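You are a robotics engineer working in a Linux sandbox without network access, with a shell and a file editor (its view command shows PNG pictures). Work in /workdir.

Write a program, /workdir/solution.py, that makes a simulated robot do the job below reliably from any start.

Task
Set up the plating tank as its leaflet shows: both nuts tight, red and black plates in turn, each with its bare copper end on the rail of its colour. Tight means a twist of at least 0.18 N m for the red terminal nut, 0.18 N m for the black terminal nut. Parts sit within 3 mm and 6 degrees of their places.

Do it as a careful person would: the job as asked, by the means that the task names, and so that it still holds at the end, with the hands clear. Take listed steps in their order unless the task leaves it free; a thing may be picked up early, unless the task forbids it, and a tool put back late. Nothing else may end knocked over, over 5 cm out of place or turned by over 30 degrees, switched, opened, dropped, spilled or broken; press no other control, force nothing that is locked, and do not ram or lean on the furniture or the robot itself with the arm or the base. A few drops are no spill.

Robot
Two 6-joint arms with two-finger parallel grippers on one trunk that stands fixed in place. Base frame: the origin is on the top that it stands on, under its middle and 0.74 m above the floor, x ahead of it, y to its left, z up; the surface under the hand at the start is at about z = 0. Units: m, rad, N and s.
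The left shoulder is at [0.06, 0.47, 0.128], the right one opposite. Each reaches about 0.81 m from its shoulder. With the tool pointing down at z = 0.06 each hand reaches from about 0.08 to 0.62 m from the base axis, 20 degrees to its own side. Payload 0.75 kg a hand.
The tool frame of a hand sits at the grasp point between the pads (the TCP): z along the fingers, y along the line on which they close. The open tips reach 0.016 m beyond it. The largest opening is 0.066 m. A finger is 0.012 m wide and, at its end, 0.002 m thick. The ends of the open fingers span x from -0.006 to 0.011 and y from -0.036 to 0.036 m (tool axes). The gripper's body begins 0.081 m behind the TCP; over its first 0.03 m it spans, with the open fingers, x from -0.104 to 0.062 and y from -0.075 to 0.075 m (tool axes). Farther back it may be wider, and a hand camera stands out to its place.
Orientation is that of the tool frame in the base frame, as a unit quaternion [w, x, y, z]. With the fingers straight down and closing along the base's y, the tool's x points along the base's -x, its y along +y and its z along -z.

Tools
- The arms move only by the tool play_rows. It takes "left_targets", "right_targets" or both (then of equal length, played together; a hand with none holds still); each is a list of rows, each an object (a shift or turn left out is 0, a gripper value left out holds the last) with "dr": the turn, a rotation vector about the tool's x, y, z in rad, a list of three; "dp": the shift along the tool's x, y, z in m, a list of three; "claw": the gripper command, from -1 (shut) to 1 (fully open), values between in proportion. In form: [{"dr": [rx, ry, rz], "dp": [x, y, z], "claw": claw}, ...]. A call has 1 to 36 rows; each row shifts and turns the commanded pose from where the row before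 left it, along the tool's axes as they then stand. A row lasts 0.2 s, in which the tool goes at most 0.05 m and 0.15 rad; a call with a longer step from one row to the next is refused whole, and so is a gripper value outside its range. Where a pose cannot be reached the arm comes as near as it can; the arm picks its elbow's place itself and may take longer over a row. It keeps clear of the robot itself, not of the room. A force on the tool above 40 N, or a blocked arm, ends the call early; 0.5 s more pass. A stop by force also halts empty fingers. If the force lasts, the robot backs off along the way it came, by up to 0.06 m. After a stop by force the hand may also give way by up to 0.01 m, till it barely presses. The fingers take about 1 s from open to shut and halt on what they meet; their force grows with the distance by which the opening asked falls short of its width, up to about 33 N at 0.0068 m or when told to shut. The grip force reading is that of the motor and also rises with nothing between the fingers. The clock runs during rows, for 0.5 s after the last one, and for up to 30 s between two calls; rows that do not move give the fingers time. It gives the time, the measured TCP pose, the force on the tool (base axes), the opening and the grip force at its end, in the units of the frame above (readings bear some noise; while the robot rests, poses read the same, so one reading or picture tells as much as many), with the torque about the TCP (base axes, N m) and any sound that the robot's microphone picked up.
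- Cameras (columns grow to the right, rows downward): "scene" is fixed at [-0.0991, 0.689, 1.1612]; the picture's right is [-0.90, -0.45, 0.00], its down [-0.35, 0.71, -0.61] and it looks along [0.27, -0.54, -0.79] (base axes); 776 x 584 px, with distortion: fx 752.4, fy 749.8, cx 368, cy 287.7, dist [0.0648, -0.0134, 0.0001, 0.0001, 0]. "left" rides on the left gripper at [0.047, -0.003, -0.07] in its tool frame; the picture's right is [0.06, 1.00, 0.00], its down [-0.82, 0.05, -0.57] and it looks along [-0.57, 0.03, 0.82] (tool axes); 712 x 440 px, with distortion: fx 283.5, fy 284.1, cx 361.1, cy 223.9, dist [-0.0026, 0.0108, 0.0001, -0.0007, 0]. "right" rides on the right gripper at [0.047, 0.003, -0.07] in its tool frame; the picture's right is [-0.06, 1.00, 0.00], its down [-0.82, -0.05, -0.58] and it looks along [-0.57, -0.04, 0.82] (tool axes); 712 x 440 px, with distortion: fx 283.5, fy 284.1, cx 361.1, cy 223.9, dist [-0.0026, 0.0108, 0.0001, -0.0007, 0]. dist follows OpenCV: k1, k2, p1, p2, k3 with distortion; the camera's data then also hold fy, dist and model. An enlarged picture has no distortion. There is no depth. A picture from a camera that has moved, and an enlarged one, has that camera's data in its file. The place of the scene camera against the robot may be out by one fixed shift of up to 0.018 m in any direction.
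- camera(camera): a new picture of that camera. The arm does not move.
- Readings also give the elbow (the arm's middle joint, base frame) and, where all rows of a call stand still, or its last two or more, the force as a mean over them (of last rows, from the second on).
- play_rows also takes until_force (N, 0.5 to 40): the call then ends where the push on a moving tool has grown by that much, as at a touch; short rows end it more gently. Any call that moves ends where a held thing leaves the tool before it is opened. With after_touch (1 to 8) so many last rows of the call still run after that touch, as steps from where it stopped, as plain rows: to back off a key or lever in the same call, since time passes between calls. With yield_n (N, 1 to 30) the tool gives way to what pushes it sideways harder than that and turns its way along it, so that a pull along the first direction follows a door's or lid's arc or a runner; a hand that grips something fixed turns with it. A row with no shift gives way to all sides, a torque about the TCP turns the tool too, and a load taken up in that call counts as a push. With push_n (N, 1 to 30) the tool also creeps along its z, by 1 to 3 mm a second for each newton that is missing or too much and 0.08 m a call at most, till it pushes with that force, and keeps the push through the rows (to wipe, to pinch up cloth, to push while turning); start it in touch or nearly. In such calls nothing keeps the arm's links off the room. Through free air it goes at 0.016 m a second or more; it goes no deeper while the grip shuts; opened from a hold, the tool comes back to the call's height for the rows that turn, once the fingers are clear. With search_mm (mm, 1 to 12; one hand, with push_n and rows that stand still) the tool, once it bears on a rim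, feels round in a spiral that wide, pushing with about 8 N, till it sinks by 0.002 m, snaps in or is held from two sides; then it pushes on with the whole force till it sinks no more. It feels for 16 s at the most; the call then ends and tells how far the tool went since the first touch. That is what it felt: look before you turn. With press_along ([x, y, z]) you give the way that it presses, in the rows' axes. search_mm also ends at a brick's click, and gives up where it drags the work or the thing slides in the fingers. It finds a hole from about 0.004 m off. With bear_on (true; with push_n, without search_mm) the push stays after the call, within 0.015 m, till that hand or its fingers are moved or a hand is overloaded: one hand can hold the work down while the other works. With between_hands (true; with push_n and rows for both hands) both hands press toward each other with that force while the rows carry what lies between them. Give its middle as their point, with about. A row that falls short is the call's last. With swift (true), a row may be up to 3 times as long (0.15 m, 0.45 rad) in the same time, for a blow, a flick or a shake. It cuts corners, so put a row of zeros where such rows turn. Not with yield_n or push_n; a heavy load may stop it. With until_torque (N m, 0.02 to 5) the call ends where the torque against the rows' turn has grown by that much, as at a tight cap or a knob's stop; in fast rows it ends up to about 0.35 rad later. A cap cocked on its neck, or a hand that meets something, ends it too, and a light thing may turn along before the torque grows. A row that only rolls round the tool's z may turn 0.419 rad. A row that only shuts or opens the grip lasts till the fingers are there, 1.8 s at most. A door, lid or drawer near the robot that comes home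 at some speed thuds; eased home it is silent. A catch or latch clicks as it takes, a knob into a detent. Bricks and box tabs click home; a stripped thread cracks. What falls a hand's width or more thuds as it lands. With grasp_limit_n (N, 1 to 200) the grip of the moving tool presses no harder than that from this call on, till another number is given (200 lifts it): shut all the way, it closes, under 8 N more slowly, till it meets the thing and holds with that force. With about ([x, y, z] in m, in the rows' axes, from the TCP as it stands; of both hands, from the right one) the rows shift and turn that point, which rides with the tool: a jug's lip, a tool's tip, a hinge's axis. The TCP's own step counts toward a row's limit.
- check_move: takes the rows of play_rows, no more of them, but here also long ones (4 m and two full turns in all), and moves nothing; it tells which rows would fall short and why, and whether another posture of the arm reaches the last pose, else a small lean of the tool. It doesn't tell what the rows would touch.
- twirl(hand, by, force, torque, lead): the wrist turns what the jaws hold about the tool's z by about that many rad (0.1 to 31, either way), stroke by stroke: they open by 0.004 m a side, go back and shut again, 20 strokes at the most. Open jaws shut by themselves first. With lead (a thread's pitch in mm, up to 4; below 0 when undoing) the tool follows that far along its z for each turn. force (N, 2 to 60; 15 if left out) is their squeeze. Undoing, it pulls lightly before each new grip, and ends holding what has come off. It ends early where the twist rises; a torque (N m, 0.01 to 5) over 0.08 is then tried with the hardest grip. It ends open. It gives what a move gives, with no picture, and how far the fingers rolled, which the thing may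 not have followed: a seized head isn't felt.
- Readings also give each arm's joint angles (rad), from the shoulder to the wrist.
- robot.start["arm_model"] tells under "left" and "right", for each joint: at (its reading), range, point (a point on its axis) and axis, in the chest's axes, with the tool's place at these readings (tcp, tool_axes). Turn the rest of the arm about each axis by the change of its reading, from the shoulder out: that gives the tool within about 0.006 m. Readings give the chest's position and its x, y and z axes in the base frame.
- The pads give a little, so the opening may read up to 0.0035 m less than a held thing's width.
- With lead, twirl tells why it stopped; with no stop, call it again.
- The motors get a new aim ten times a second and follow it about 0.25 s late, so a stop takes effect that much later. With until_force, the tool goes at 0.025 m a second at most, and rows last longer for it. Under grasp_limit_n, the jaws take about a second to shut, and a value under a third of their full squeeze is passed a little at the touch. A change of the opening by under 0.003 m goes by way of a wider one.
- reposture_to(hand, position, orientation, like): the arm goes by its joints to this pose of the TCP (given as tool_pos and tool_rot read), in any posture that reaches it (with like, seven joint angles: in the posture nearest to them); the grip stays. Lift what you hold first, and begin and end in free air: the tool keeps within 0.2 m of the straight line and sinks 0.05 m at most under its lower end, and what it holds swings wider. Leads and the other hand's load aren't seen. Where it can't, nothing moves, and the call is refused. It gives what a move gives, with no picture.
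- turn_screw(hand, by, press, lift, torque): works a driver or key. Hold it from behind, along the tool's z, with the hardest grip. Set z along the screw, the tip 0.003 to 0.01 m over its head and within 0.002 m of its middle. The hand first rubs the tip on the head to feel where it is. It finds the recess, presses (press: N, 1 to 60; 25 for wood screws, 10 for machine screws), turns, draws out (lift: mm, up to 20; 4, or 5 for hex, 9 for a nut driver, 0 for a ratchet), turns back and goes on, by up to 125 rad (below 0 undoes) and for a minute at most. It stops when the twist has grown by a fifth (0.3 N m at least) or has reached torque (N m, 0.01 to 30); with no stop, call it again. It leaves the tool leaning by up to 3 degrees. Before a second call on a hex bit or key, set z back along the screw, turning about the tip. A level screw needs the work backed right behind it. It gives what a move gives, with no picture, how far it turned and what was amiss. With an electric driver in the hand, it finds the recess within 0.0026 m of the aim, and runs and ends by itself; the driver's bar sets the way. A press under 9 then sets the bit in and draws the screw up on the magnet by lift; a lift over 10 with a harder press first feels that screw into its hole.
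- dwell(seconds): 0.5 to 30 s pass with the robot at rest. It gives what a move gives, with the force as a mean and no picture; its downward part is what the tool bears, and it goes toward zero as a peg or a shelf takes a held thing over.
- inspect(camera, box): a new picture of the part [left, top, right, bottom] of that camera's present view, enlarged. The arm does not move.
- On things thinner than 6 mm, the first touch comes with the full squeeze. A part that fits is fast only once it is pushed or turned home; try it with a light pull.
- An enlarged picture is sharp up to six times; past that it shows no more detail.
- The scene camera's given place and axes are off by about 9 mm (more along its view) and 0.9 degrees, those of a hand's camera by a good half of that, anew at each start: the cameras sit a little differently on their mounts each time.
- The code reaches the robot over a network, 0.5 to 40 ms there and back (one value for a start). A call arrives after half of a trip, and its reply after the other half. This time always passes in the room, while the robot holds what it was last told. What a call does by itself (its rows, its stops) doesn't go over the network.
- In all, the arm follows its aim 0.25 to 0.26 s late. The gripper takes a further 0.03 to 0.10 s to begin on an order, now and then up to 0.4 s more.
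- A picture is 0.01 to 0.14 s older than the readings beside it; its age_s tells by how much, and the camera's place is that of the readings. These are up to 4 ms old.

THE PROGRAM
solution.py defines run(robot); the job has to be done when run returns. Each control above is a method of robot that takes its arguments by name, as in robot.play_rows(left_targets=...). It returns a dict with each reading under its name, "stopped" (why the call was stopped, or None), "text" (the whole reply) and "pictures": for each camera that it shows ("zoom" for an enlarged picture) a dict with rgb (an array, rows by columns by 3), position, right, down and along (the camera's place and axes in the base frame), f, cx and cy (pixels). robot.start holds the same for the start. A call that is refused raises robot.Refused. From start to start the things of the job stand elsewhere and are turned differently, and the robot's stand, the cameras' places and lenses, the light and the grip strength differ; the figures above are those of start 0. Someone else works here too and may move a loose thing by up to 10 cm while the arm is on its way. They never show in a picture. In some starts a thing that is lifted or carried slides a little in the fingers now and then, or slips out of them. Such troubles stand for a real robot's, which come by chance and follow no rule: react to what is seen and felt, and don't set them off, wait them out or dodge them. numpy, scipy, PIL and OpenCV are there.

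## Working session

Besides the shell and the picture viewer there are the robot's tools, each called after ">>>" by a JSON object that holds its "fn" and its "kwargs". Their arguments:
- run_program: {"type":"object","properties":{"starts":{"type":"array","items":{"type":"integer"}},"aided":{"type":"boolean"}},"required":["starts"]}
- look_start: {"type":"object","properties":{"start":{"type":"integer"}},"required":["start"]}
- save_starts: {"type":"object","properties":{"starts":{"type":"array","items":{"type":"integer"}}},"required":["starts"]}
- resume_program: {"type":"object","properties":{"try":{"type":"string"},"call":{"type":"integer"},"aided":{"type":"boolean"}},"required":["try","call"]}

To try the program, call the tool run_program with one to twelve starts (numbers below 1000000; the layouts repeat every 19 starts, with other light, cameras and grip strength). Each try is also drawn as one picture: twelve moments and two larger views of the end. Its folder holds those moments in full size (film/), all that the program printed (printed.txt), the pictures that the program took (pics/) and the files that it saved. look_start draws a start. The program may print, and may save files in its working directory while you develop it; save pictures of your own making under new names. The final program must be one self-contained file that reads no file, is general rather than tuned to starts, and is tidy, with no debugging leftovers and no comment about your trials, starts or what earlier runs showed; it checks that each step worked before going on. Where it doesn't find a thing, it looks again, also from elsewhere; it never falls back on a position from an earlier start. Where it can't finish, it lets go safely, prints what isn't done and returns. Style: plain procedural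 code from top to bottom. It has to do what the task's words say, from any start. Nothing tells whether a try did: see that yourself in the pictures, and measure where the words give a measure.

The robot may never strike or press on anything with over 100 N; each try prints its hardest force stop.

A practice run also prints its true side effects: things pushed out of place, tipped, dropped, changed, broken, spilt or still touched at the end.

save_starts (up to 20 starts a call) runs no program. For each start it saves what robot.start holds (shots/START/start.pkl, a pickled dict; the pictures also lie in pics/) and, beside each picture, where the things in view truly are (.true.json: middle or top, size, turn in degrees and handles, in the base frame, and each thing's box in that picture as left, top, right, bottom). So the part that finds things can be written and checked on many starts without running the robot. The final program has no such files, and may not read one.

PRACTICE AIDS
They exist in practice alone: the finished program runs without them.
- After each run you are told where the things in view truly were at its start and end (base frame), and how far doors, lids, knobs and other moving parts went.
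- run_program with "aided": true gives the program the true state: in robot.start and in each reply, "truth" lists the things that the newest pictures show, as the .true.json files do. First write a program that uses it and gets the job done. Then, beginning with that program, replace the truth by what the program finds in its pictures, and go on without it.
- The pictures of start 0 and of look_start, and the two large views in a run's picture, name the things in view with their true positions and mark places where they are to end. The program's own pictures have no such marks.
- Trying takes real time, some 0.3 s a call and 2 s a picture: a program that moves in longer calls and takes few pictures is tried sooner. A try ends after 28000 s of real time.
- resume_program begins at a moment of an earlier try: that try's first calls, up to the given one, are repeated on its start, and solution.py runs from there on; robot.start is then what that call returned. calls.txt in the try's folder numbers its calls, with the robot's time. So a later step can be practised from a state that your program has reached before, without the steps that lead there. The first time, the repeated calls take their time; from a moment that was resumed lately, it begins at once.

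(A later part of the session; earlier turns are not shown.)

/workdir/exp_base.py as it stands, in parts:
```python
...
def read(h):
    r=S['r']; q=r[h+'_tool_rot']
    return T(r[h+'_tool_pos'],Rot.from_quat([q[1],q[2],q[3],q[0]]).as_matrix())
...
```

```bash
cd /workdir && cp /tmp/v2/b_shapes.py /tmp/v2/d_vision.py src/ && n=$(grep -n "out of the left" runs/029_start180/debug.txt | head -1 | cut -d: -f1) && sed -n "$((n-75)),$((n+75))p" runs/029_start180/debug.txt | grep -vE "^(follow|settle|track|cand|left_|right_|lower)" | sed -E 's/ +/ /g' | cut -c1-150
```

```text
turn 30 140.0 10.0 0.82 24.4 [104.3 -49.6 32.9]
turn 40 160.0 30.0 0.36 24.4 [104.2 -49.3 32.5]
turn 50 190.0 60.0 0.44 24.4 [104.1 -48.8 32.4]
turn 60 180.0 50.0 0.45 24.4 [104.3 -48.5 32.4]
turn 70 370.0 240.0 0.34 24.4 [104.6 -48.4 32.3]
turn 71 330.0 200.0 0.42 24.4 [104.7 -48.4 32.3]
turn 72 480.0 350.0 0.42 24.4 [104.7 -48.4 32.3]
view 50 left call 330 [376.3 170.7 127.5]
sight tank 0 0.84 0.47 0.48 4.69 [ 0.4 0.5 0. 0.2 -0.9 3.6] [0. 0. 0. 2. 2. 3.]
sight black nut 0 0.89 0.07 0.09 1.44 [-0.2 0.5 0.3 -2.6 -1.3 0.5] [ 0. 0. 1. 10. 10. 10.]
stroke black nut 38.54 -5.73 [104. -49.7 5.3] [295.]
gripped black nut 24.9 25.6 [-0.1 0.2 -0. -1.3 -2.6 -0.3] 32.7
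turn 1 410.0 280.0 0.6 24.9 [104.5 -49.4 31.2]
turn 2 280.0 150.0 0.72 24.5 [104.6 -49.4 31.1]
view 51 left call 338 [375.3 168.4 126.9]
sight tank 0 0.82 0.49 0.49 2.17 [ 0.2 0.3 0. 0.2 -0.7 2.5] [0. 0. 0. 2. 2. 3.]
sight black nut 0 0.91 0.08 0.1 0.42 [-0.2 0.2 0. -1.4 -1.2 0.2] [ 0. 0. 1. 10. 10. 10.]
stroke black nut 39.04 -5.74 [103.9 -49.8 5.3] [295. 215.]
gripped black nut 24.7 25.6 [ 0. 0.1 -0.5 -0.1 -1.5 5.2] 33.4
turn 1 370.0 240.0 0.1 24.7 [104. -49.7 31.7]
turn 2 310.0 180.0 0.45 24.5 [104.3 -49.7 31.7]
turn 3 190.0 60.0 0.2 24.2 [103.8 -49.6 31.7]
view 52 left call 346 [375.1 168.4 126.9]
sight tank 0 0.87 0.52 0.52 1.61 [ 0.2 0.3 0.1 1.1 -0.7 1.3] [0. 0. 0. 2. 2. 3.]
sight black nut 0 0.89 0.07 0.09 0.2 [-0.2 0.1 0.1 0.2 -1.7 0.1] [ 0. 0. 1. 10. 10. 10.]
stroke black nut 39.54 -5.71 [103.9 -49.9 5.3] [295. 215. 210.]
gripped black nut 24.8 25.6 [-0.2 -0.2 -0.1 -0.5 1.5 -3.4] 32.8
turn 1 390.0 260.0 0.17 24.8 [104.2 -50. 31.5]
turn 2 320.0 190.0 0.59 24.4 [104.6 -50. 31.5]
turn 3 250.0 120.0 0.26 24.4 [104.3 -50. 31.4]
view 53 left call 355 [374.6 168.3 127.1]
sight tank 0 0.88 0.54 0.54 0.64 [ 0.2 0.1 -0. -0. -0.4 0.9] [0. 0. 0. 2. 2. 3.]
sight black nut 0 0.87 0.07 0.09 0.14 [-0.1 0. -0.2 -0.1 -1.3 0. ] [ 0. 0. 1. 10. 10. 10.]
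stroke black nut 40.04 -5.91 [103.9 -50. 5.1] [295. 215. 210. 225.]
view 54 left call 358 [373.6 168.4 170.5]
sight tank 0 0.84 0.62 0.69 0.83 [ 0.1 -0.3 -0. -1.5 -0.5 -0.2] [0. 0. 0. 2. 3. 3.]
sight black nut 0 0.88 0.07 0.09 0.34 [ 0. -0.2 -0.2 1.6 1. -0.1] [ 0. 0. 1. 14. 14. 14.]
placed black nut 0.1 0.08 [ -0.1 -0. -6. 1.2 -0.6 -348.9]
===== red nut call 359 t 551.5 cpu 49.74
plan red nut left 0 240 3.68 direct
view 55 left call 362 [488.7 73.1 80.3]
sight red nut 0 0.12 0.01 0.01 1.28 [-1.2 -1.4 -0.1 -0.3 0.5 -1.9] [ 2. 2. 3. 9. 9. 46.]
sight red nut 1 0.77 0.06 0.08 18.79 [ 8.8 -4.8 1.9 2.1 4.8 1. ] [ 3. 3. 3. 20. 20. 83.]
sight red nut 2 0.58 0.05 0.07 4.73 [ 9. -4.7 2. 14.8 13.6 -32. ] [ 5. 5. 3. 53. 53. 215.]
TROUBLE a pose is out of the left arm's reach
STOP play_rows 364 t: 566.4
TROUBLE the left arm was stopped (stopped in row 1 (left hand): the force on the tool passed its limit at 40 N (the readings are from after the stop);
===== red nut call 366 t 568.2 cpu 56.27
plan red nut left -8 185 13.85 [ 90. 180. 0.]
view 56 left call 371 [495.8 68.7 114.3]
sight red nut 0 0.92 0.08 0.1 2.04 [-1.1 0. -0.5 3.9 0.2 1.2] [ 1. 1. 2. 19. 19. 83.]
view 57 left call 374 [497. 68.4 69.5]
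sight red nut 0 0.04 0.0 0.0 0.0 [ 0. -0. 0. -0. -0. 0.] [ 1. 1. 1. 18. 18. 82.]
sight red nut 1 0.92 0.08 0.1 24.46 [-8.7 4.5 -1.3 -4.8 -9.5 13.5] [ 2. 2. 1. 25. 25. 107.]
sight red nut 2 0.91 0.08 0.1 4.15 [ -8.9 4.6 -0.4 -2.7 -18.8 46.6] [ 5. 5. 2. 56. 56. 226.]
view 58 left call 379 [486.4 73.8 36.2]
sight red nut 0 0.83 0.07 0.09 0.33 [ -0. -0. -0.6 4.4 0.5 -28. ] [ 1. 1. 2. 36. 32. 90.]
gripped red nut 24.9 25.6 [ 0.2 0.5 0.9 0.1 -2.2 0. ] 33.0
view 59 left call 388 [487.9 75.8 147.6]
sight red nut 0 0.91 0.06 0.08 0.5 [-0. 0.2 1. 0.9 -5.4 -0. ] [ 2. 1. 2. 11. 37. 11.]
slid [-0.3 0.1 -1.7 -0.5 -3.1 0.1]
view 60 left call 391 [ 90.9 178.2 180.1]
sight red nut 0 0.64 0.04 0.06 0.03 [-0. -0. 0.1 -0.3 -1.5 0. ] [ 1. 0. 1. 11. 25. 11.]
sight red nut 1 0.65 0.04 0.06 0.04 [-0.2 -0.1 0.3 -3.3 -0.9 -0. ] [ 2. 1. 2. 30. 73. 30.]
sight red nut 2 0.67 0.04 0.06 0.31 [ 2.1 0.3 -2. -1.7 -45.3 0.1] [ 6. 2. 5. 66. 211. 64.]
slid [-0.2 0.1 -1.8 -0. -4.5 0. ]
view 61 left call 393 [ 89.6 179.2 56.2]
sight red nut 0 0.54 0.03 0.05 0.01 [ 0. 0. 0. -0.2 -1.3 0. ] [ 1. 0. 1. 11. 22. 11.]
sight red nut 1 0.57 0.04 0.06 0.13 [ 0.6 0.1 -0.5 1.7 -12.3 0. ] [ 2. 1. 2. 30. 73. 30.]
sight red nut 2 0.63 0.04 0.06 0.33 [ 2.1 0.3 -2.1 -2.3 -45.4 0.1] [ 6. 2. 5. 66. 211. 64.]
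slid [ -1.4 0.3 0.4 6. -49.4 -0.9]
view 62 left call 395 [ 90.3 179.6 39.1]
sight red nut 0 0.58 0.04 0.06 0.01 [ 0.1 -0. -0.1 -1.6 -1.4 0.1] [ 1. 1. 1. 33. 39. 64.]
sight red nut 1 0.63 0.04 0.06 0.01 [ 0.1 0. -0.1 -2.5 -2.1 0.1] [ 2. 1. 2. 44. 79. 70.]
sight red nut 2 0.63 0.04 0.06 0.01 [ 0.1 -0. -0.2 -3.9 -2.7 0.1] [ 6. 2. 5. 74. 213. 90.]
slid [ -1.5 0.3 0.5 7.7 -50.6 -1.1]
line_up red nut 10.0 0.53
```

```bash
cd /workdir && export OMP_NUM_THREADS=1 OPENBLAS_NUM_THREADS=1 && n=$(grep -n "===== red nut call 359" runs/029_start180/debug.txt | cut -d: -f1) && sed -n "$n,$((n+32))p" runs/029_start180/debug.txt | sed -E 's/ +/ /g' | cut -c1-170; python sv.py runs/029_start180 55 56; grep -n -B12 -A6 "no arm can" runs/029_start180/debug.txt | grep -vE "follow|settle|track|cand" | cut -c1-150
```

```text
===== red nut call 359 t 551.5 cpu 49.74
plan red nut left 0 240 3.68 direct
follow left [ -0.9 34.8 -68.6 -0.4 38.9 -5.7] [-1. 1. -1. -1. 1. -1.] [ 2.8 -7.8 9. 0.7 -2.3 -0.7]
view 55 left call 362 [488.7 73.1 80.3]
sight red nut 0 0.12 0.01 0.01 1.28 [-1.2 -1.4 -0.1 -0.3 0.5 -1.9] [ 2. 2. 3. 9. 9. 46.]
sight red nut 1 0.77 0.06 0.08 18.79 [ 8.8 -4.8 1.9 2.1 4.8 1. ] [ 3. 3. 3. 20. 20. 83.]
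sight red nut 2 0.58 0.05 0.07 4.73 [ 9. -4.7 2. 14.8 13.6 -32. ] [ 5. 5. 3. 53. 53. 215.]
TROUBLE a pose is out of the left arm's reach
STOP play_rows 364 t: 566.4
left_tool_pos: [0.4868, 0.0692, 0.0681]
left_tool_rot: [-0.033, -0.461, 0.887, -0.004]
left_wrist_force: [5.3, -4.4, 0.1]
left_torque: [-0.07, -0.05, -0.06]
left_gripper_width: 0.0415
left_finger_force: 0.1
left_joint angles: [0.731, 1.084, 0.0, 0.314, 0.066, 1.761, 1.702]
left_elbow: [0.27
TROUBLE the left arm was stopped (stopped in row 1 (left hand): the force on the tool passed its limit at 40 N (the readings are from after the stop); the commanded pose 
follow left [ 0.2 12.7 12.7 0. 1.7 1. ] [0. 0. 0. 0. 0. 0.] [ 3.1 -17.9 29. 0.8 -13.6 0.9]
===== red nut call 366 t 568.2 cpu 56.27
plan red nut left -8 185 13.85 [ 90. 180. 0.]
follow left [ -1.9 5.1 -53.6 0.7 34.9 -1. ] [ 0. -1. 0. 0. 0. 0.] [ 3. -25.5 21.4 0.7 -14.6 0.3]
follow left [-0.1 12.1 -3.7 1.9 4.7 -0.5] [ 1. 1. -1. -1. -1. -1.] [0. 0. 0. 0. 0. 0.]
view 56 left call 371 [495.8 68.7 114.3]
sight red nut 0 0.92 0.08 0.1 2.04 [-1.1 0. -0.5 3.9 0.2 1.2] [ 1. 1. 2. 19. 19. 83.]
follow left [-0.3 -9.2 -0.4 -2. -4.5 1.3] [ 1. -1. 1. -1. -1. 1.] [ 0. -7.3 2.2 -1.2 -2.8 0.3]
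follow left [ 0.1 -5.4 3.8 -2.3 -5.2 0. ] [0. 1. 0. 1. 1. 0.] [ 0.2 -1.8 2.4 0. -0.1 -0.5]
settle 1 1.24
view 57 left call 374 [497. 68.4 69.5]
sight red nut 0 0.04 0.0 0.0 0.0 [ 0. -0. 0. -0. -0. 0.] [ 1. 1. 1. 18. 18. 82.]
sight red nut 1 0.92 0.08 0.1 24.46 [-8.7 4.5 -1.3 -4.8 -9.5 13.5] [ 2. 2. 1. 25. 25. 107.]
sight red nut 2 0.91 0.08 0.1 4.15 [ -8.9 4.6 -0.4 -2.7 -18.8 46.6] [ 5. 5. 2. 56. 56. 226.]
follow left [ 2. 7.4 -3.6 1.9 10.2 2.4] [ 1. 1. 1. -1. -1. 1.] [ 0.2 1.5 0.1 1.4 3.1 -0.5]
1164-view 78 left call 560 [278.7 142.9 127. ]
1165-sight tank 0 0.86 0.39 0.42 0.47 [-0.2 -0.   0.1 -0.3 -0.2  0.7] [0. 0. 0. 2. 2. 3.]
1166-sight red nut 0 0.82 0.07 0.09 0.27 [ 0.1 -0.1  0.2  0.3  1.9  0.1] [ 0.  0.  1. 10. 10. 10.]
1167-stroke red nut 38.62 -5.41 [103.9  50.    5.6] [245. 235.]
1169-view 79 left call 563 [277.5 144.9 168.2]
1171-sight tank 0 0.83 0.5 0.57 0.6 [ 0.3  0.  -0.   0.4 -0.1 -1.2] [0. 0. 0. 2. 3. 3.]
1172-sight red nut 0 0.88 0.07 0.09 0.02 [-0.1  0.  -0.  -0.3 -0.5  0. ] [ 0.  0.  1. 14. 14. 14.]
1173-placed red nut 0.55 0.09 [   -0.1     0.     -5.5     2.2     0.1 -2932.1]
1174-===== red plate 4 call 564 t 869.9 cpu 81.19
1175:TROUBLE no arm can bring the red plate 4 to its place
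1176-===== red plate 1 call 564 t 869.9 cpu 84.25
1177-plan red plate 1 right 24 180 1.44 direct
1181-view 80 right call 571 [ 248.1 -200.   190.7]
```

View /workdir/v/a.png

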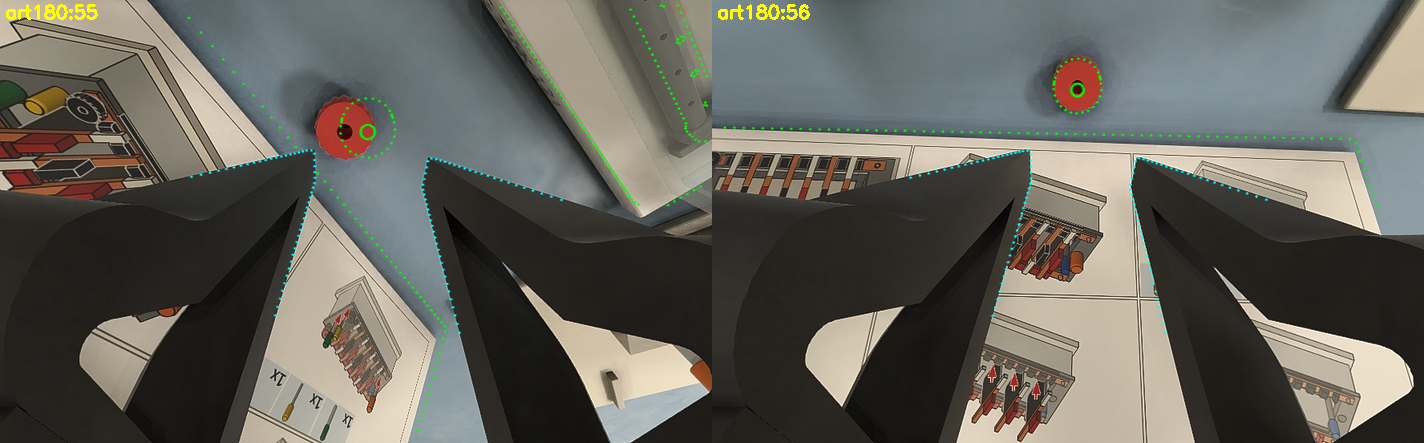

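```bash
cd /workdir && export OMP_NUM_THREADS=1 OPENBLAS_NUM_THREADS=1 && python - <<'E'
import pickle,glob,re,numpy as np
S=pickle.load(open('shots/0/start.pkl','rb')); print(S['arm_model']['left']['range'])
for d in sorted(glob.glob('runs/02[79]_*')):
    L=open(d+'/debug.txt').read().split('\n')
    for i,l in enumerate(L):
        if l.startswith('view '):
            n=int(l.split()[1])
            if not any(x.startswith('sight') for x in L[i+1:i+3]): continue
            if abs(float(re.findall(r'-?[\d.]+',l)[2]))<330: continue
            q=pickle.load(open(f'{d}/st/v{n}.pkl','rb'))['q']
            if q[2]<0.5: 
                s=[x for x in L[i+1:i+8] if x.startswith('sight') and ' 0 ' in x]
                print(d[5:],n,'q3 %.2f'%q[2],re.sub(' +',' ',L[i-1])[:50],'|',re.sub(' +',' ',s[-1])[6:75])
E
```

```text
[[-3.05433, 3.05433], [-1.81514, 1.22173], [0.0, 0.0], [0.03491, 3.10669], [-3.05433, 3.05433], [-1.8326, 2.19911], [-3.05433, 3.05433]]
027_start152 16 q3 0.32 follow left [-0.7 -2. 7.2 -1.6 -3.5 -0.2] [-1. 1.  | tank 0 0.99 0.74 0.85 0.89 [-0.7 -0.5 -0.8 0.3 -0.1 2.9] [2. 1. 2. 5.
027_start152 49 q3 0.36 follow left [ -3.2 -23.7 37.7 -6.3 -19.7 -8.1] [-1 | red nut 0 0.83 0.07 0.08 2.43 [-0.2 0.8 -0.6 0. 0.2 -0. ] [ 1. 1. 1. 
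027_start152 52 q3 0.39 follow left [ 0. -0.5 0.8 0.5 -3.2 5.9] [ 0. 1. -1 | red nut 0 1.0 0.06 0.08 0.18 [-0. 0.1 -0.1 4.5 -3.1 0. ] [ 1. 1. 1. 1
027_start152 62 q3 0.49 follow left [-0.5 -4.7 8.5 -2.2 -9.7 0. ] [ 0. 1.  | tank 0 0.71 0.85 0.9 1.48 [-0.5 -0.1 0.7 -1.7 1.1 4.5] [2. 1. 2. 6. 5
027_start153 24 q3 0.50 follow right [ 1.7 19.5 -35.6 -4.5 15.9 -1.2] [-1. | tank 0 0.97 1.43 1.59 1.54 [ 0.1 -0.4 0.3 4.3 -2.7 -0.2] [2. 2. 2. 6.
027_start153 148 q3 0.45 follow right [ 3.9 15.1 -17.2 -4.2 6.2 1.1] [ 1. 1 | tank 0 0.67 0.3 0.38 0.92 [ 0.6 -0.1 0. -0.1 -3.3 0.9] [1. 1. 1. 4. 4
027_start153 156 q3 0.43 follow left [ 2.2 0.9 6.1 7.3 3.6 -0.9] [ 1. 1. -1 | tank 0 0.7 0.15 0.17 0.64 [ 0.6 -0.7 0.3 -1. -0.7 0.6] [1. 2. 1. 4. 5
027_start154 48 q3 0.43 follow left [-2.9 9.9 -3.8 9.8 -6.7 1.2] [ 1. 1. - | tank 0 0.82 0.3 0.38 1.82 [ 0.7 0.5 -0.8 2. 0. -2.6] [1. 1. 1. 4. 4. 
027_start154 151 q3 0.35 follow right [-4.8 7.9 -7.6 6.1 1.3 -3.4] [ 1. 1.  | black nut 0 0.83 0.06 0.08 0.96 [-0.4 0.2 0.1 -0.3 -0.4 0.2] [ 1. 1. 
027_start154 152 q3 0.41 settle 1 1.0 | black nut 0 0.8 0.06 0.08 0.75 [ 0.1 0.1 -0.5 -0.4 0.2 -0. ] [ 1. 0. 
027_start154 159 q3 0.48 follow right [ 0.6 5.9 -13. -1.8 4.9 -2. ] [ 0. 1. | black nut 0 0.8 0.06 0.08 0.07 [ 0.1 -0. -0.1 -0.1 -0.2 -0. ] [ 1. 0.
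027_start154 232 q3 0.37 follow right [ 3.4 38.7 -64.1 3.8 30.5 8.3] [ 1. 1 | tank 0 0.67 1.49 1.76 0.22 [ 0.3 0.1 -0.1 1. -0.4 -1.4] [1. 1. 1. 5. 
027_start154 269 q3 0.28 follow left [ -1. 1.9 3.5 8.7 1.9 -11.9] [ 1. 1. - | tank 0 0.7 0.15 0.18 6.49 [ 1.5 -1.4 0.7 -3.4 -3.6 -1.7] [1. 1. 1. 4.
027_start155 174 q3 0.37 follow left [ 0.7 27.1 -18.4 4.7 -0.4 -0.5] [ 1. 1 | tank 0 0.76 0.2 0.24 3.25 [ 1.5 -0.4 0.1 -0.4 -1.2 -3. ] [1. 1. 1. 4.
027_start157 81 q3 0.42 follow left [ 0.2 20.3 -36.5 -2.3 16. 9. ] [ 0. 1. | tank 0 0.69 0.24 0.24 2.08 [-0.8 -1. -1.4 -2.3 -1.2 1.9] [1. 1. 1. 5.
027_start157 107 q3 0.43 follow left [ 0.1 5.3 -8.4 5.8 4.4 0.1] [ 0. 1. -1 | tank 0 0.69 1.69 2.01 2.56 [-0.5 -0. 0. 3.9 -4.4 1.9] [1. 1. 1. 5. 5.
027_start158 16 q3 0.35 follow left [ -0.1 6.5 -11.3 -3.3 -0.3 2.5] [-1. 1 | tank 0 1.0 0.6 0.72 1.04 [-0.1 1. 0.8 1.3 -2.5 1.6] [2. 2. 2. 6. 5. 6
027_start158 159 q3 0.34 follow left [ -0.4 7.9 -13.2 13.6 11.4 -0.7] [ 1.  | tank 0 1.0 0.16 0.17 0.9 [-0.8 -0.8 -1. -1.7 -1.1 2.1] [2. 1. 2. 5. 5
027_start159 150 q3 0.39 follow right [ 1.6 11.2 9.9 3.8 -13. -2.6] [ 1. 1. | thermometer 0 1.0 0.07 0.09 0.11 [ 0.1 0.2 -0.2 0.5 0.5 1. ] [ 1. 1. 
027_start159 153 q3 0.41 follow right [ 0.3 -22.8 44. -0.4 -24.6 -6.9] [ 0. | thermometer 0 1.0 0.05 0.12 0.35 [ 0.2 -0.4 0.1 -5.3 -0.9 -0.1] [ 0. 
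027_start169 163 q3 0.43 follow right [-0.5 -3.4 11.2 -3.4 -3.3 4.5] [ 0. 1 | heater 0 0.48 0.03 0.09 0.12 [-0.1 -0.3 0.1 -3.3 1. -0.2] [ 1. 1. 1. 
027_start170 68 q3 0.35 follow left [ -2.5 22.7 -33.4 -1.3 2.9 -5. ] [-1.  | red nut 0 0.71 0.06 0.08 0.27 [-0.1 -0.1 -1. 0.1 1.7 3.7] [ 1. 1. 2. 
027_start170 71 q3 0.26 follow left [ 0.1 32.4 -64. -2. 24.4 1.3] [ 0. 1.  | red nut 0 0.75 0.05 0.07 0.34 [ 0.2 0.1 -0.8 -0.7 -7.7 0. ] [ 2. 1. 2
027_start170 161 q3 0.38 follow right [ 0.5 19.1 -39.6 3.3 21.9 -1.7] [ 0.  | heater 0 0.63 0.04 0.11 0.08 [-0.1 -0.2 0.1 -0.7 1.1 -0. ] [ 1. 1. 1.
029_start172 50 q3 0.44 follow right [ 1. -18.7 22.5 -4.4 -17.1 -1.5] [-1. | tank 0 0.98 0.92 1.02 2.7 [-0.8 -1.9 -0.8 2. -0.2 -4.2] [2. 2. 2. 5. 
029_start172 147 q3 0.46 follow right [ 0.6 -1.9 12.5 1.6 -3.4 -0.3] [ 1. 1 | tank 0 0.59 0.27 0.36 0.45 [ 0. 0.2 -0.5 1.6 -1.4 0.2] [1. 1. 1. 4. 4
029_start172 173 q3 0.46 follow left [ 2.5 -18.5 42.2 16.1 -20.8 2.8] [ 1.  | tank 0 0.8 0.12 0.12 1.34 [ 0.6 -1.3 -0.7 -0.7 -2.9 2.4] [1. 2. 1. 4.
029_start173 69 q3 0.43 follow left [ 2.7 11.6 -0.6 1. -7. 3.2] [-1. 1. -1 | red nut 0 0.92 0.08 0.1 2.29 [-0.2 0.5 -0.6 -0.1 0.6 0.5] [ 1. 0. 1. 
029_start173 83 q3 0.39 follow left [ -0.1 19.1 -33.1 4.1 7.4 -0.1] [-1. 1 | red nut 0 0.96 0.08 0.1 2.09 [-0.2 0.5 -0.4 0.4 -0.2 0.4] [ 1. 0. 1. 
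029_start173 84 q3 0.49 settle 2 0.78 | red nut 0 0.73 0.06 0.08 0.43 [-0.2 -0. -0.1 -0.2 -0.9 -0.3] [ 1. 0. 
029_start173 111 q3 0.48 follow right [ -3.3 22.9 -42.4 -9.1 21.8 8.7] [-1. | tank 0 0.71 1.16 1.19 42.21 [-0.6 0.5 -3. 24.3 -3.7 -1. ] [1. 1. 1. 5
029_start173 127 q3 0.41 follow left [ 7.6 -7.4 12.3 4. -7.3 2.8] [ 1. 1. - | red nut 0 0.92 0.08 0.1 0.15 [ 0.1 0.1 -0.3 -0.6 0.9 0.2] [ 1. 1. 1. 
029_start173 128 q3 0.48 settle 1 0.98 | red nut 0 0.74 0.06 0.08 0.71 [-0.1 0.1 -0.4 -1.2 -0.3 0. ] [ 1. 0. 1
029_start173 142 q3 0.31 follow left [ 4.1 7.1 1.3 -2.7 -5.9 4.4] [-1. 1. - | red nut 0 0.96 0.08 0.1 11.57 [-0.6 1.1 -1.2 0.3 -0. 0.1] [ 1. 1. 1. 
029_start179 179 q3 0.33 follow left [ -5.3 7.6 -14.2 -2.5 9.9 1.7] [-1. 1. | tank 0 0.67 1.69 1.81 0.47 [ 0.7 0.1 0.1 0.3 -1.9 1.3] [1. 1. 1. 4. 4
029_start180 16 q3 0.40 follow left [ 3.7 3.2 -3.1 6.2 2.1 7.9] [ 1. 1. -1 | tank 0 0.99 0.26 0.28 3.4 [-1.6 -2.1 1.3 -2.3 4.1 -1.2] [1. 2. 2. 5. 
029_start180 55 q3 0.31 follow left [ -0.9 34.8 -68.6 -0.4 38.9 -5.7] [-1. | red nut 0 0.12 0.01 0.01 1.28 [-1.2 -1.4 -0.1 -0.3 0.5 -1.9] [ 2. 2. 
029_start180 56 q3 0.29 follow left [-0.1 12.1 -3.7 1.9 4.7 -0.5] [ 1. 1.  | red nut 0 0.04 0.0 0.0 0.0 [ 0. -0. 0. -0. -0. 0.] [ 1. 1. 1. 18. 18.
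029_start180 59 q3 0.44 follow left [-0. -6.1 15.9 -3. -7. 3.1] [-1. 1. -1 | red nut 0 0.64 0.04 0.06 0.03 [-0. -0. 0.1 -0.3 -1.5 0. ] [ 1. 0. 1. 
029_start180 84 q3 0.29 follow right [ 0.7 -5.9 17.7 5.9 -5.2 4. ] [ 1. 1. | tank 0 0.86 1.28 1.39 4.59 [-1.2 0.2 -0.1 1.8 9.2 -0.1] [2. 2. 2. 5. 
029_start180 93 q3 0.38 follow right [ -2.9 -14.4 40.3 -3.2 -20.6 -6.4] [- | tank 0 0.79 0.93 1.0 0.87 [-0.7 0.4 -0.2 1.9 -0.8 1.6] [1. 1. 2. 5. 5
029_start180 102 q3 0.49 follow right [4.6 2.8 5.5 9.8 2.4 0.9] [ 1. 1. -1. | tank 0 0.72 1.1 1.21 0.47 [-0.2 0.6 0.1 0.6 -0.1 -1. ] [1. 1. 2. 4. 5
029_start180 154 q3 0.45 follow right [ 1.9 -1.1 11.1 -1.6 -7.2 1.8] [ 1. 1 | tank 0 0.63 0.23 0.27 1.23 [-0.8 0.3 -1.5 2.3 1.3 -1. ] [1. 1. 2. 5. 
029_start180 162 q3 0.35 follow right [ 7.1 15.8 -23. 1.2 15.8 -0.7] [ 1. 1 | tank 0 0.84 0.06 0.06 0.47 [ 0.1 0.4 -0.6 2. 0.6 -0.9] [1. 1. 1. 4. 4
029_start180 170 q3 0.43 follow right [ 3.5 5.8 -4.6 -3.7 5.8 1.4] [ 1. 1.  | tank 0 0.67 1.98 2.34 2.44 [ 0.6 -0.6 0.7 -0.3 3.1 0.9] [1. 1. 2. 5. 
029_start180 173 q3 0.45 follow right [ 1.1 -6.7 15. 0.3 -11.3 -1. ] [-1. 1 | tank 0 0.66 1.95 2.32 0.87 [-0. -0.1 0. 1.3 2.5 0.7] [1. 1. 1. 3. 3. 
029_start180 181 q3 0.38 follow left [ 2.8 2.7 8.7 2.9 1.1 -3. ] [ 1. 1. -1 | tank 0 0.83 0.2 0.25 4.81 [-2.3 -0.3 0.2 -1.7 3.3 -3.8] [1. 1. 1. 4. 
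029_start181 16 q3 0.48 follow left [ 1.1 13.1 -13.6 -3.6 -0.9 -4.4] [-1.  | tank 0 0.99 0.66 0.77 1.32 [ 0.2 1.5 0.3 0.2 -1. 1.2] [2. 1. 2. 6. 5.
029_start181 64 q3 0.38 follow left [ -5.5 -13.5 17.4 0.6 -21.8 -4.7] [-1. | red nut 0 0.92 0.08 0.1 9.16 [ -1. 1.2 2. -0.1 -1.1 -11.2] [ 1. 1. 2.
029_start181 67 q3 0.28 follow left [-0.8 1.2 1.2 0.9 3.4 2.7] [ 0. 1. -1. | red nut 0 0.95 0.06 0.07 0.03 [-0. -0. 0.1 1.2 -1.1 0. ] [ 0. 1. 1. 2
029_start181 149 q3 0.39 follow right [ 0.5 -16.9 32. -6.7 -16.5 -2.9] [-1. | heater 0 1.0 0.08 0.08 0.19 [-0.1 0.4 -0.1 1.5 2.4 8.9] [ 1. 1. 1. 12
029_start181 152 q3 0.38 follow right [ 0.3 -34.4 74.9 11.4 -44.3 -11.5] [  | heater 0 0.63 0.04 0.13 0.43 [ 0.3 -0.5 0.1 -10.4 -3.7 0.2] [ 1. 3. 2
029_start184 16 q3 0.41 follow left [-2.4 6.5 -0.3 -1.9 1.8 -2.2] [-1. 1.  | tank 0 1.0 0.27 0.29 0.07 [ 0.1 0.4 0.1 0.6 -0.2 0.3] [2. 2. 2. 5. 5.
029_start184 106 q3 0.40 follow right [ -0.6 13.7 -19.1 6.3 9.1 -15.3] [ 1. | tank 0 0.64 0.33 0.33 0.33 [-0. 0.2 0.5 -0.1 0.2 1.5] [1. 1. 1. 4. 4.
029_start184 133 q3 0.46 follow right [ 2.6 5.2 3.3 -2.2 -3.9 -2.4] [ 1. 1. | tank 0 0.68 0.52 0.63 0.96 [-0.2 -0.5 -0.3 0.6 2. 0.8] [1. 1. 1. 4. 4
029_start184 147 q3 0.43 follow right [ 0.1 -13.8 27.5 -1.6 -11.8 -4.4] [ 1 | heater 0 1.0 0.07 0.07 0.31 [ -0.3 -0.2 -0. 0.5 0.9 -26.8] [ 1. 1. 1.
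029_start184 150 q3 0.43 follow right [ 0.3 -20.2 36.9 0.6 -17.7 -1.9] [ 0. | heater 0 0.72 0.05 0.14 1.39 [ 0.7 -1.1 0.3 -11.7 -9.8 0.3] [ 1. 3. 2
029_start186 16 q3 0.40 follow left [ -1.1 -39.3 68.6 -7.7 -42.1 -19.4] [- | tank 0 0.99 0.75 0.88 2.63 [ 0.8 0.8 1. 0.4 -4.4 4.7] [2. 2. 2. 6. 5.
029_start186 63 q3 0.30 follow left [ 14.1 30.3 -59.5 -2.6 19. 17.6] [ 1.  | black nut 0 1.0 0.08 0.1 2.34 [ -0.6 -2.7 -1.3 -1.9 0.3 -11.7] [ 3. 2
029_start186 66 q3 0.29 follow left [ 0.3 39.9 -68.7 -0. 24.4 10.8] [ 0. 1 | black nut 0 0.94 0.05 0.05 0.03 [-0. 0. -0.1 -2. 0.7 0. ] [ 0. 1. 1. 
029_start186 103 q3 0.30 follow right [ -6.9 47.7 -85.7 12.7 44.1 -24.7] [  | tank 0 0.61 1.15 1.4 0.82 [-0.1 0.1 0.5 -2. 3.5 -1.3] [2. 2. 2. 5. 5.
029_start186 157 q3 0.46 follow left [ 1.9 -10.8 16.9 11.9 -13.8 2.3] [ 1.  | tank 0 0.8 0.2 0.26 1.96 [ 0.5 -1.5 -0.8 -3.4 -2.8 0.9] [2. 1. 1. 5. 
029_start187 43 q3 0.34 follow right [ 2.7 24.1 -46.9 -8. 26.3 5.6] [-1. 1 | red nut 0 0.64 0.05 0.07 0.72 [-0.5 -0.7 -1.7 -1.3 0.7 10.3] [ 2. 1. 
029_start187 46 q3 0.33 follow right [ -0.3 -13.7 30.4 1.9 -18.7 -2.9] [ 0 | red nut 0 0.95 0.05 0.07 0.02 [-0. -0.1 0. -3.7 0.7 0. ] [ 0. 1. 1. 2
029_start187 148 q3 0.37 follow right [ 0.2 -17.4 37.7 2.1 -22.6 -2.4] [ 1. | heater 0 1.0 0.09 0.1 0.4 [-0.3 -0.1 -0.2 0.9 4.2 -7.4] [ 1. 1. 1. 8.
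029_start187 151 q3 0.39 follow right [ -0.3 -56.6 109.7 1.7 -60.2 -6.3] [  | heater 0 0.7 0.04 0.13 1.55 [ 0.6 -0.9 0.4 -21.4 -5.5 -0.2] [ 1. 3. 2
```

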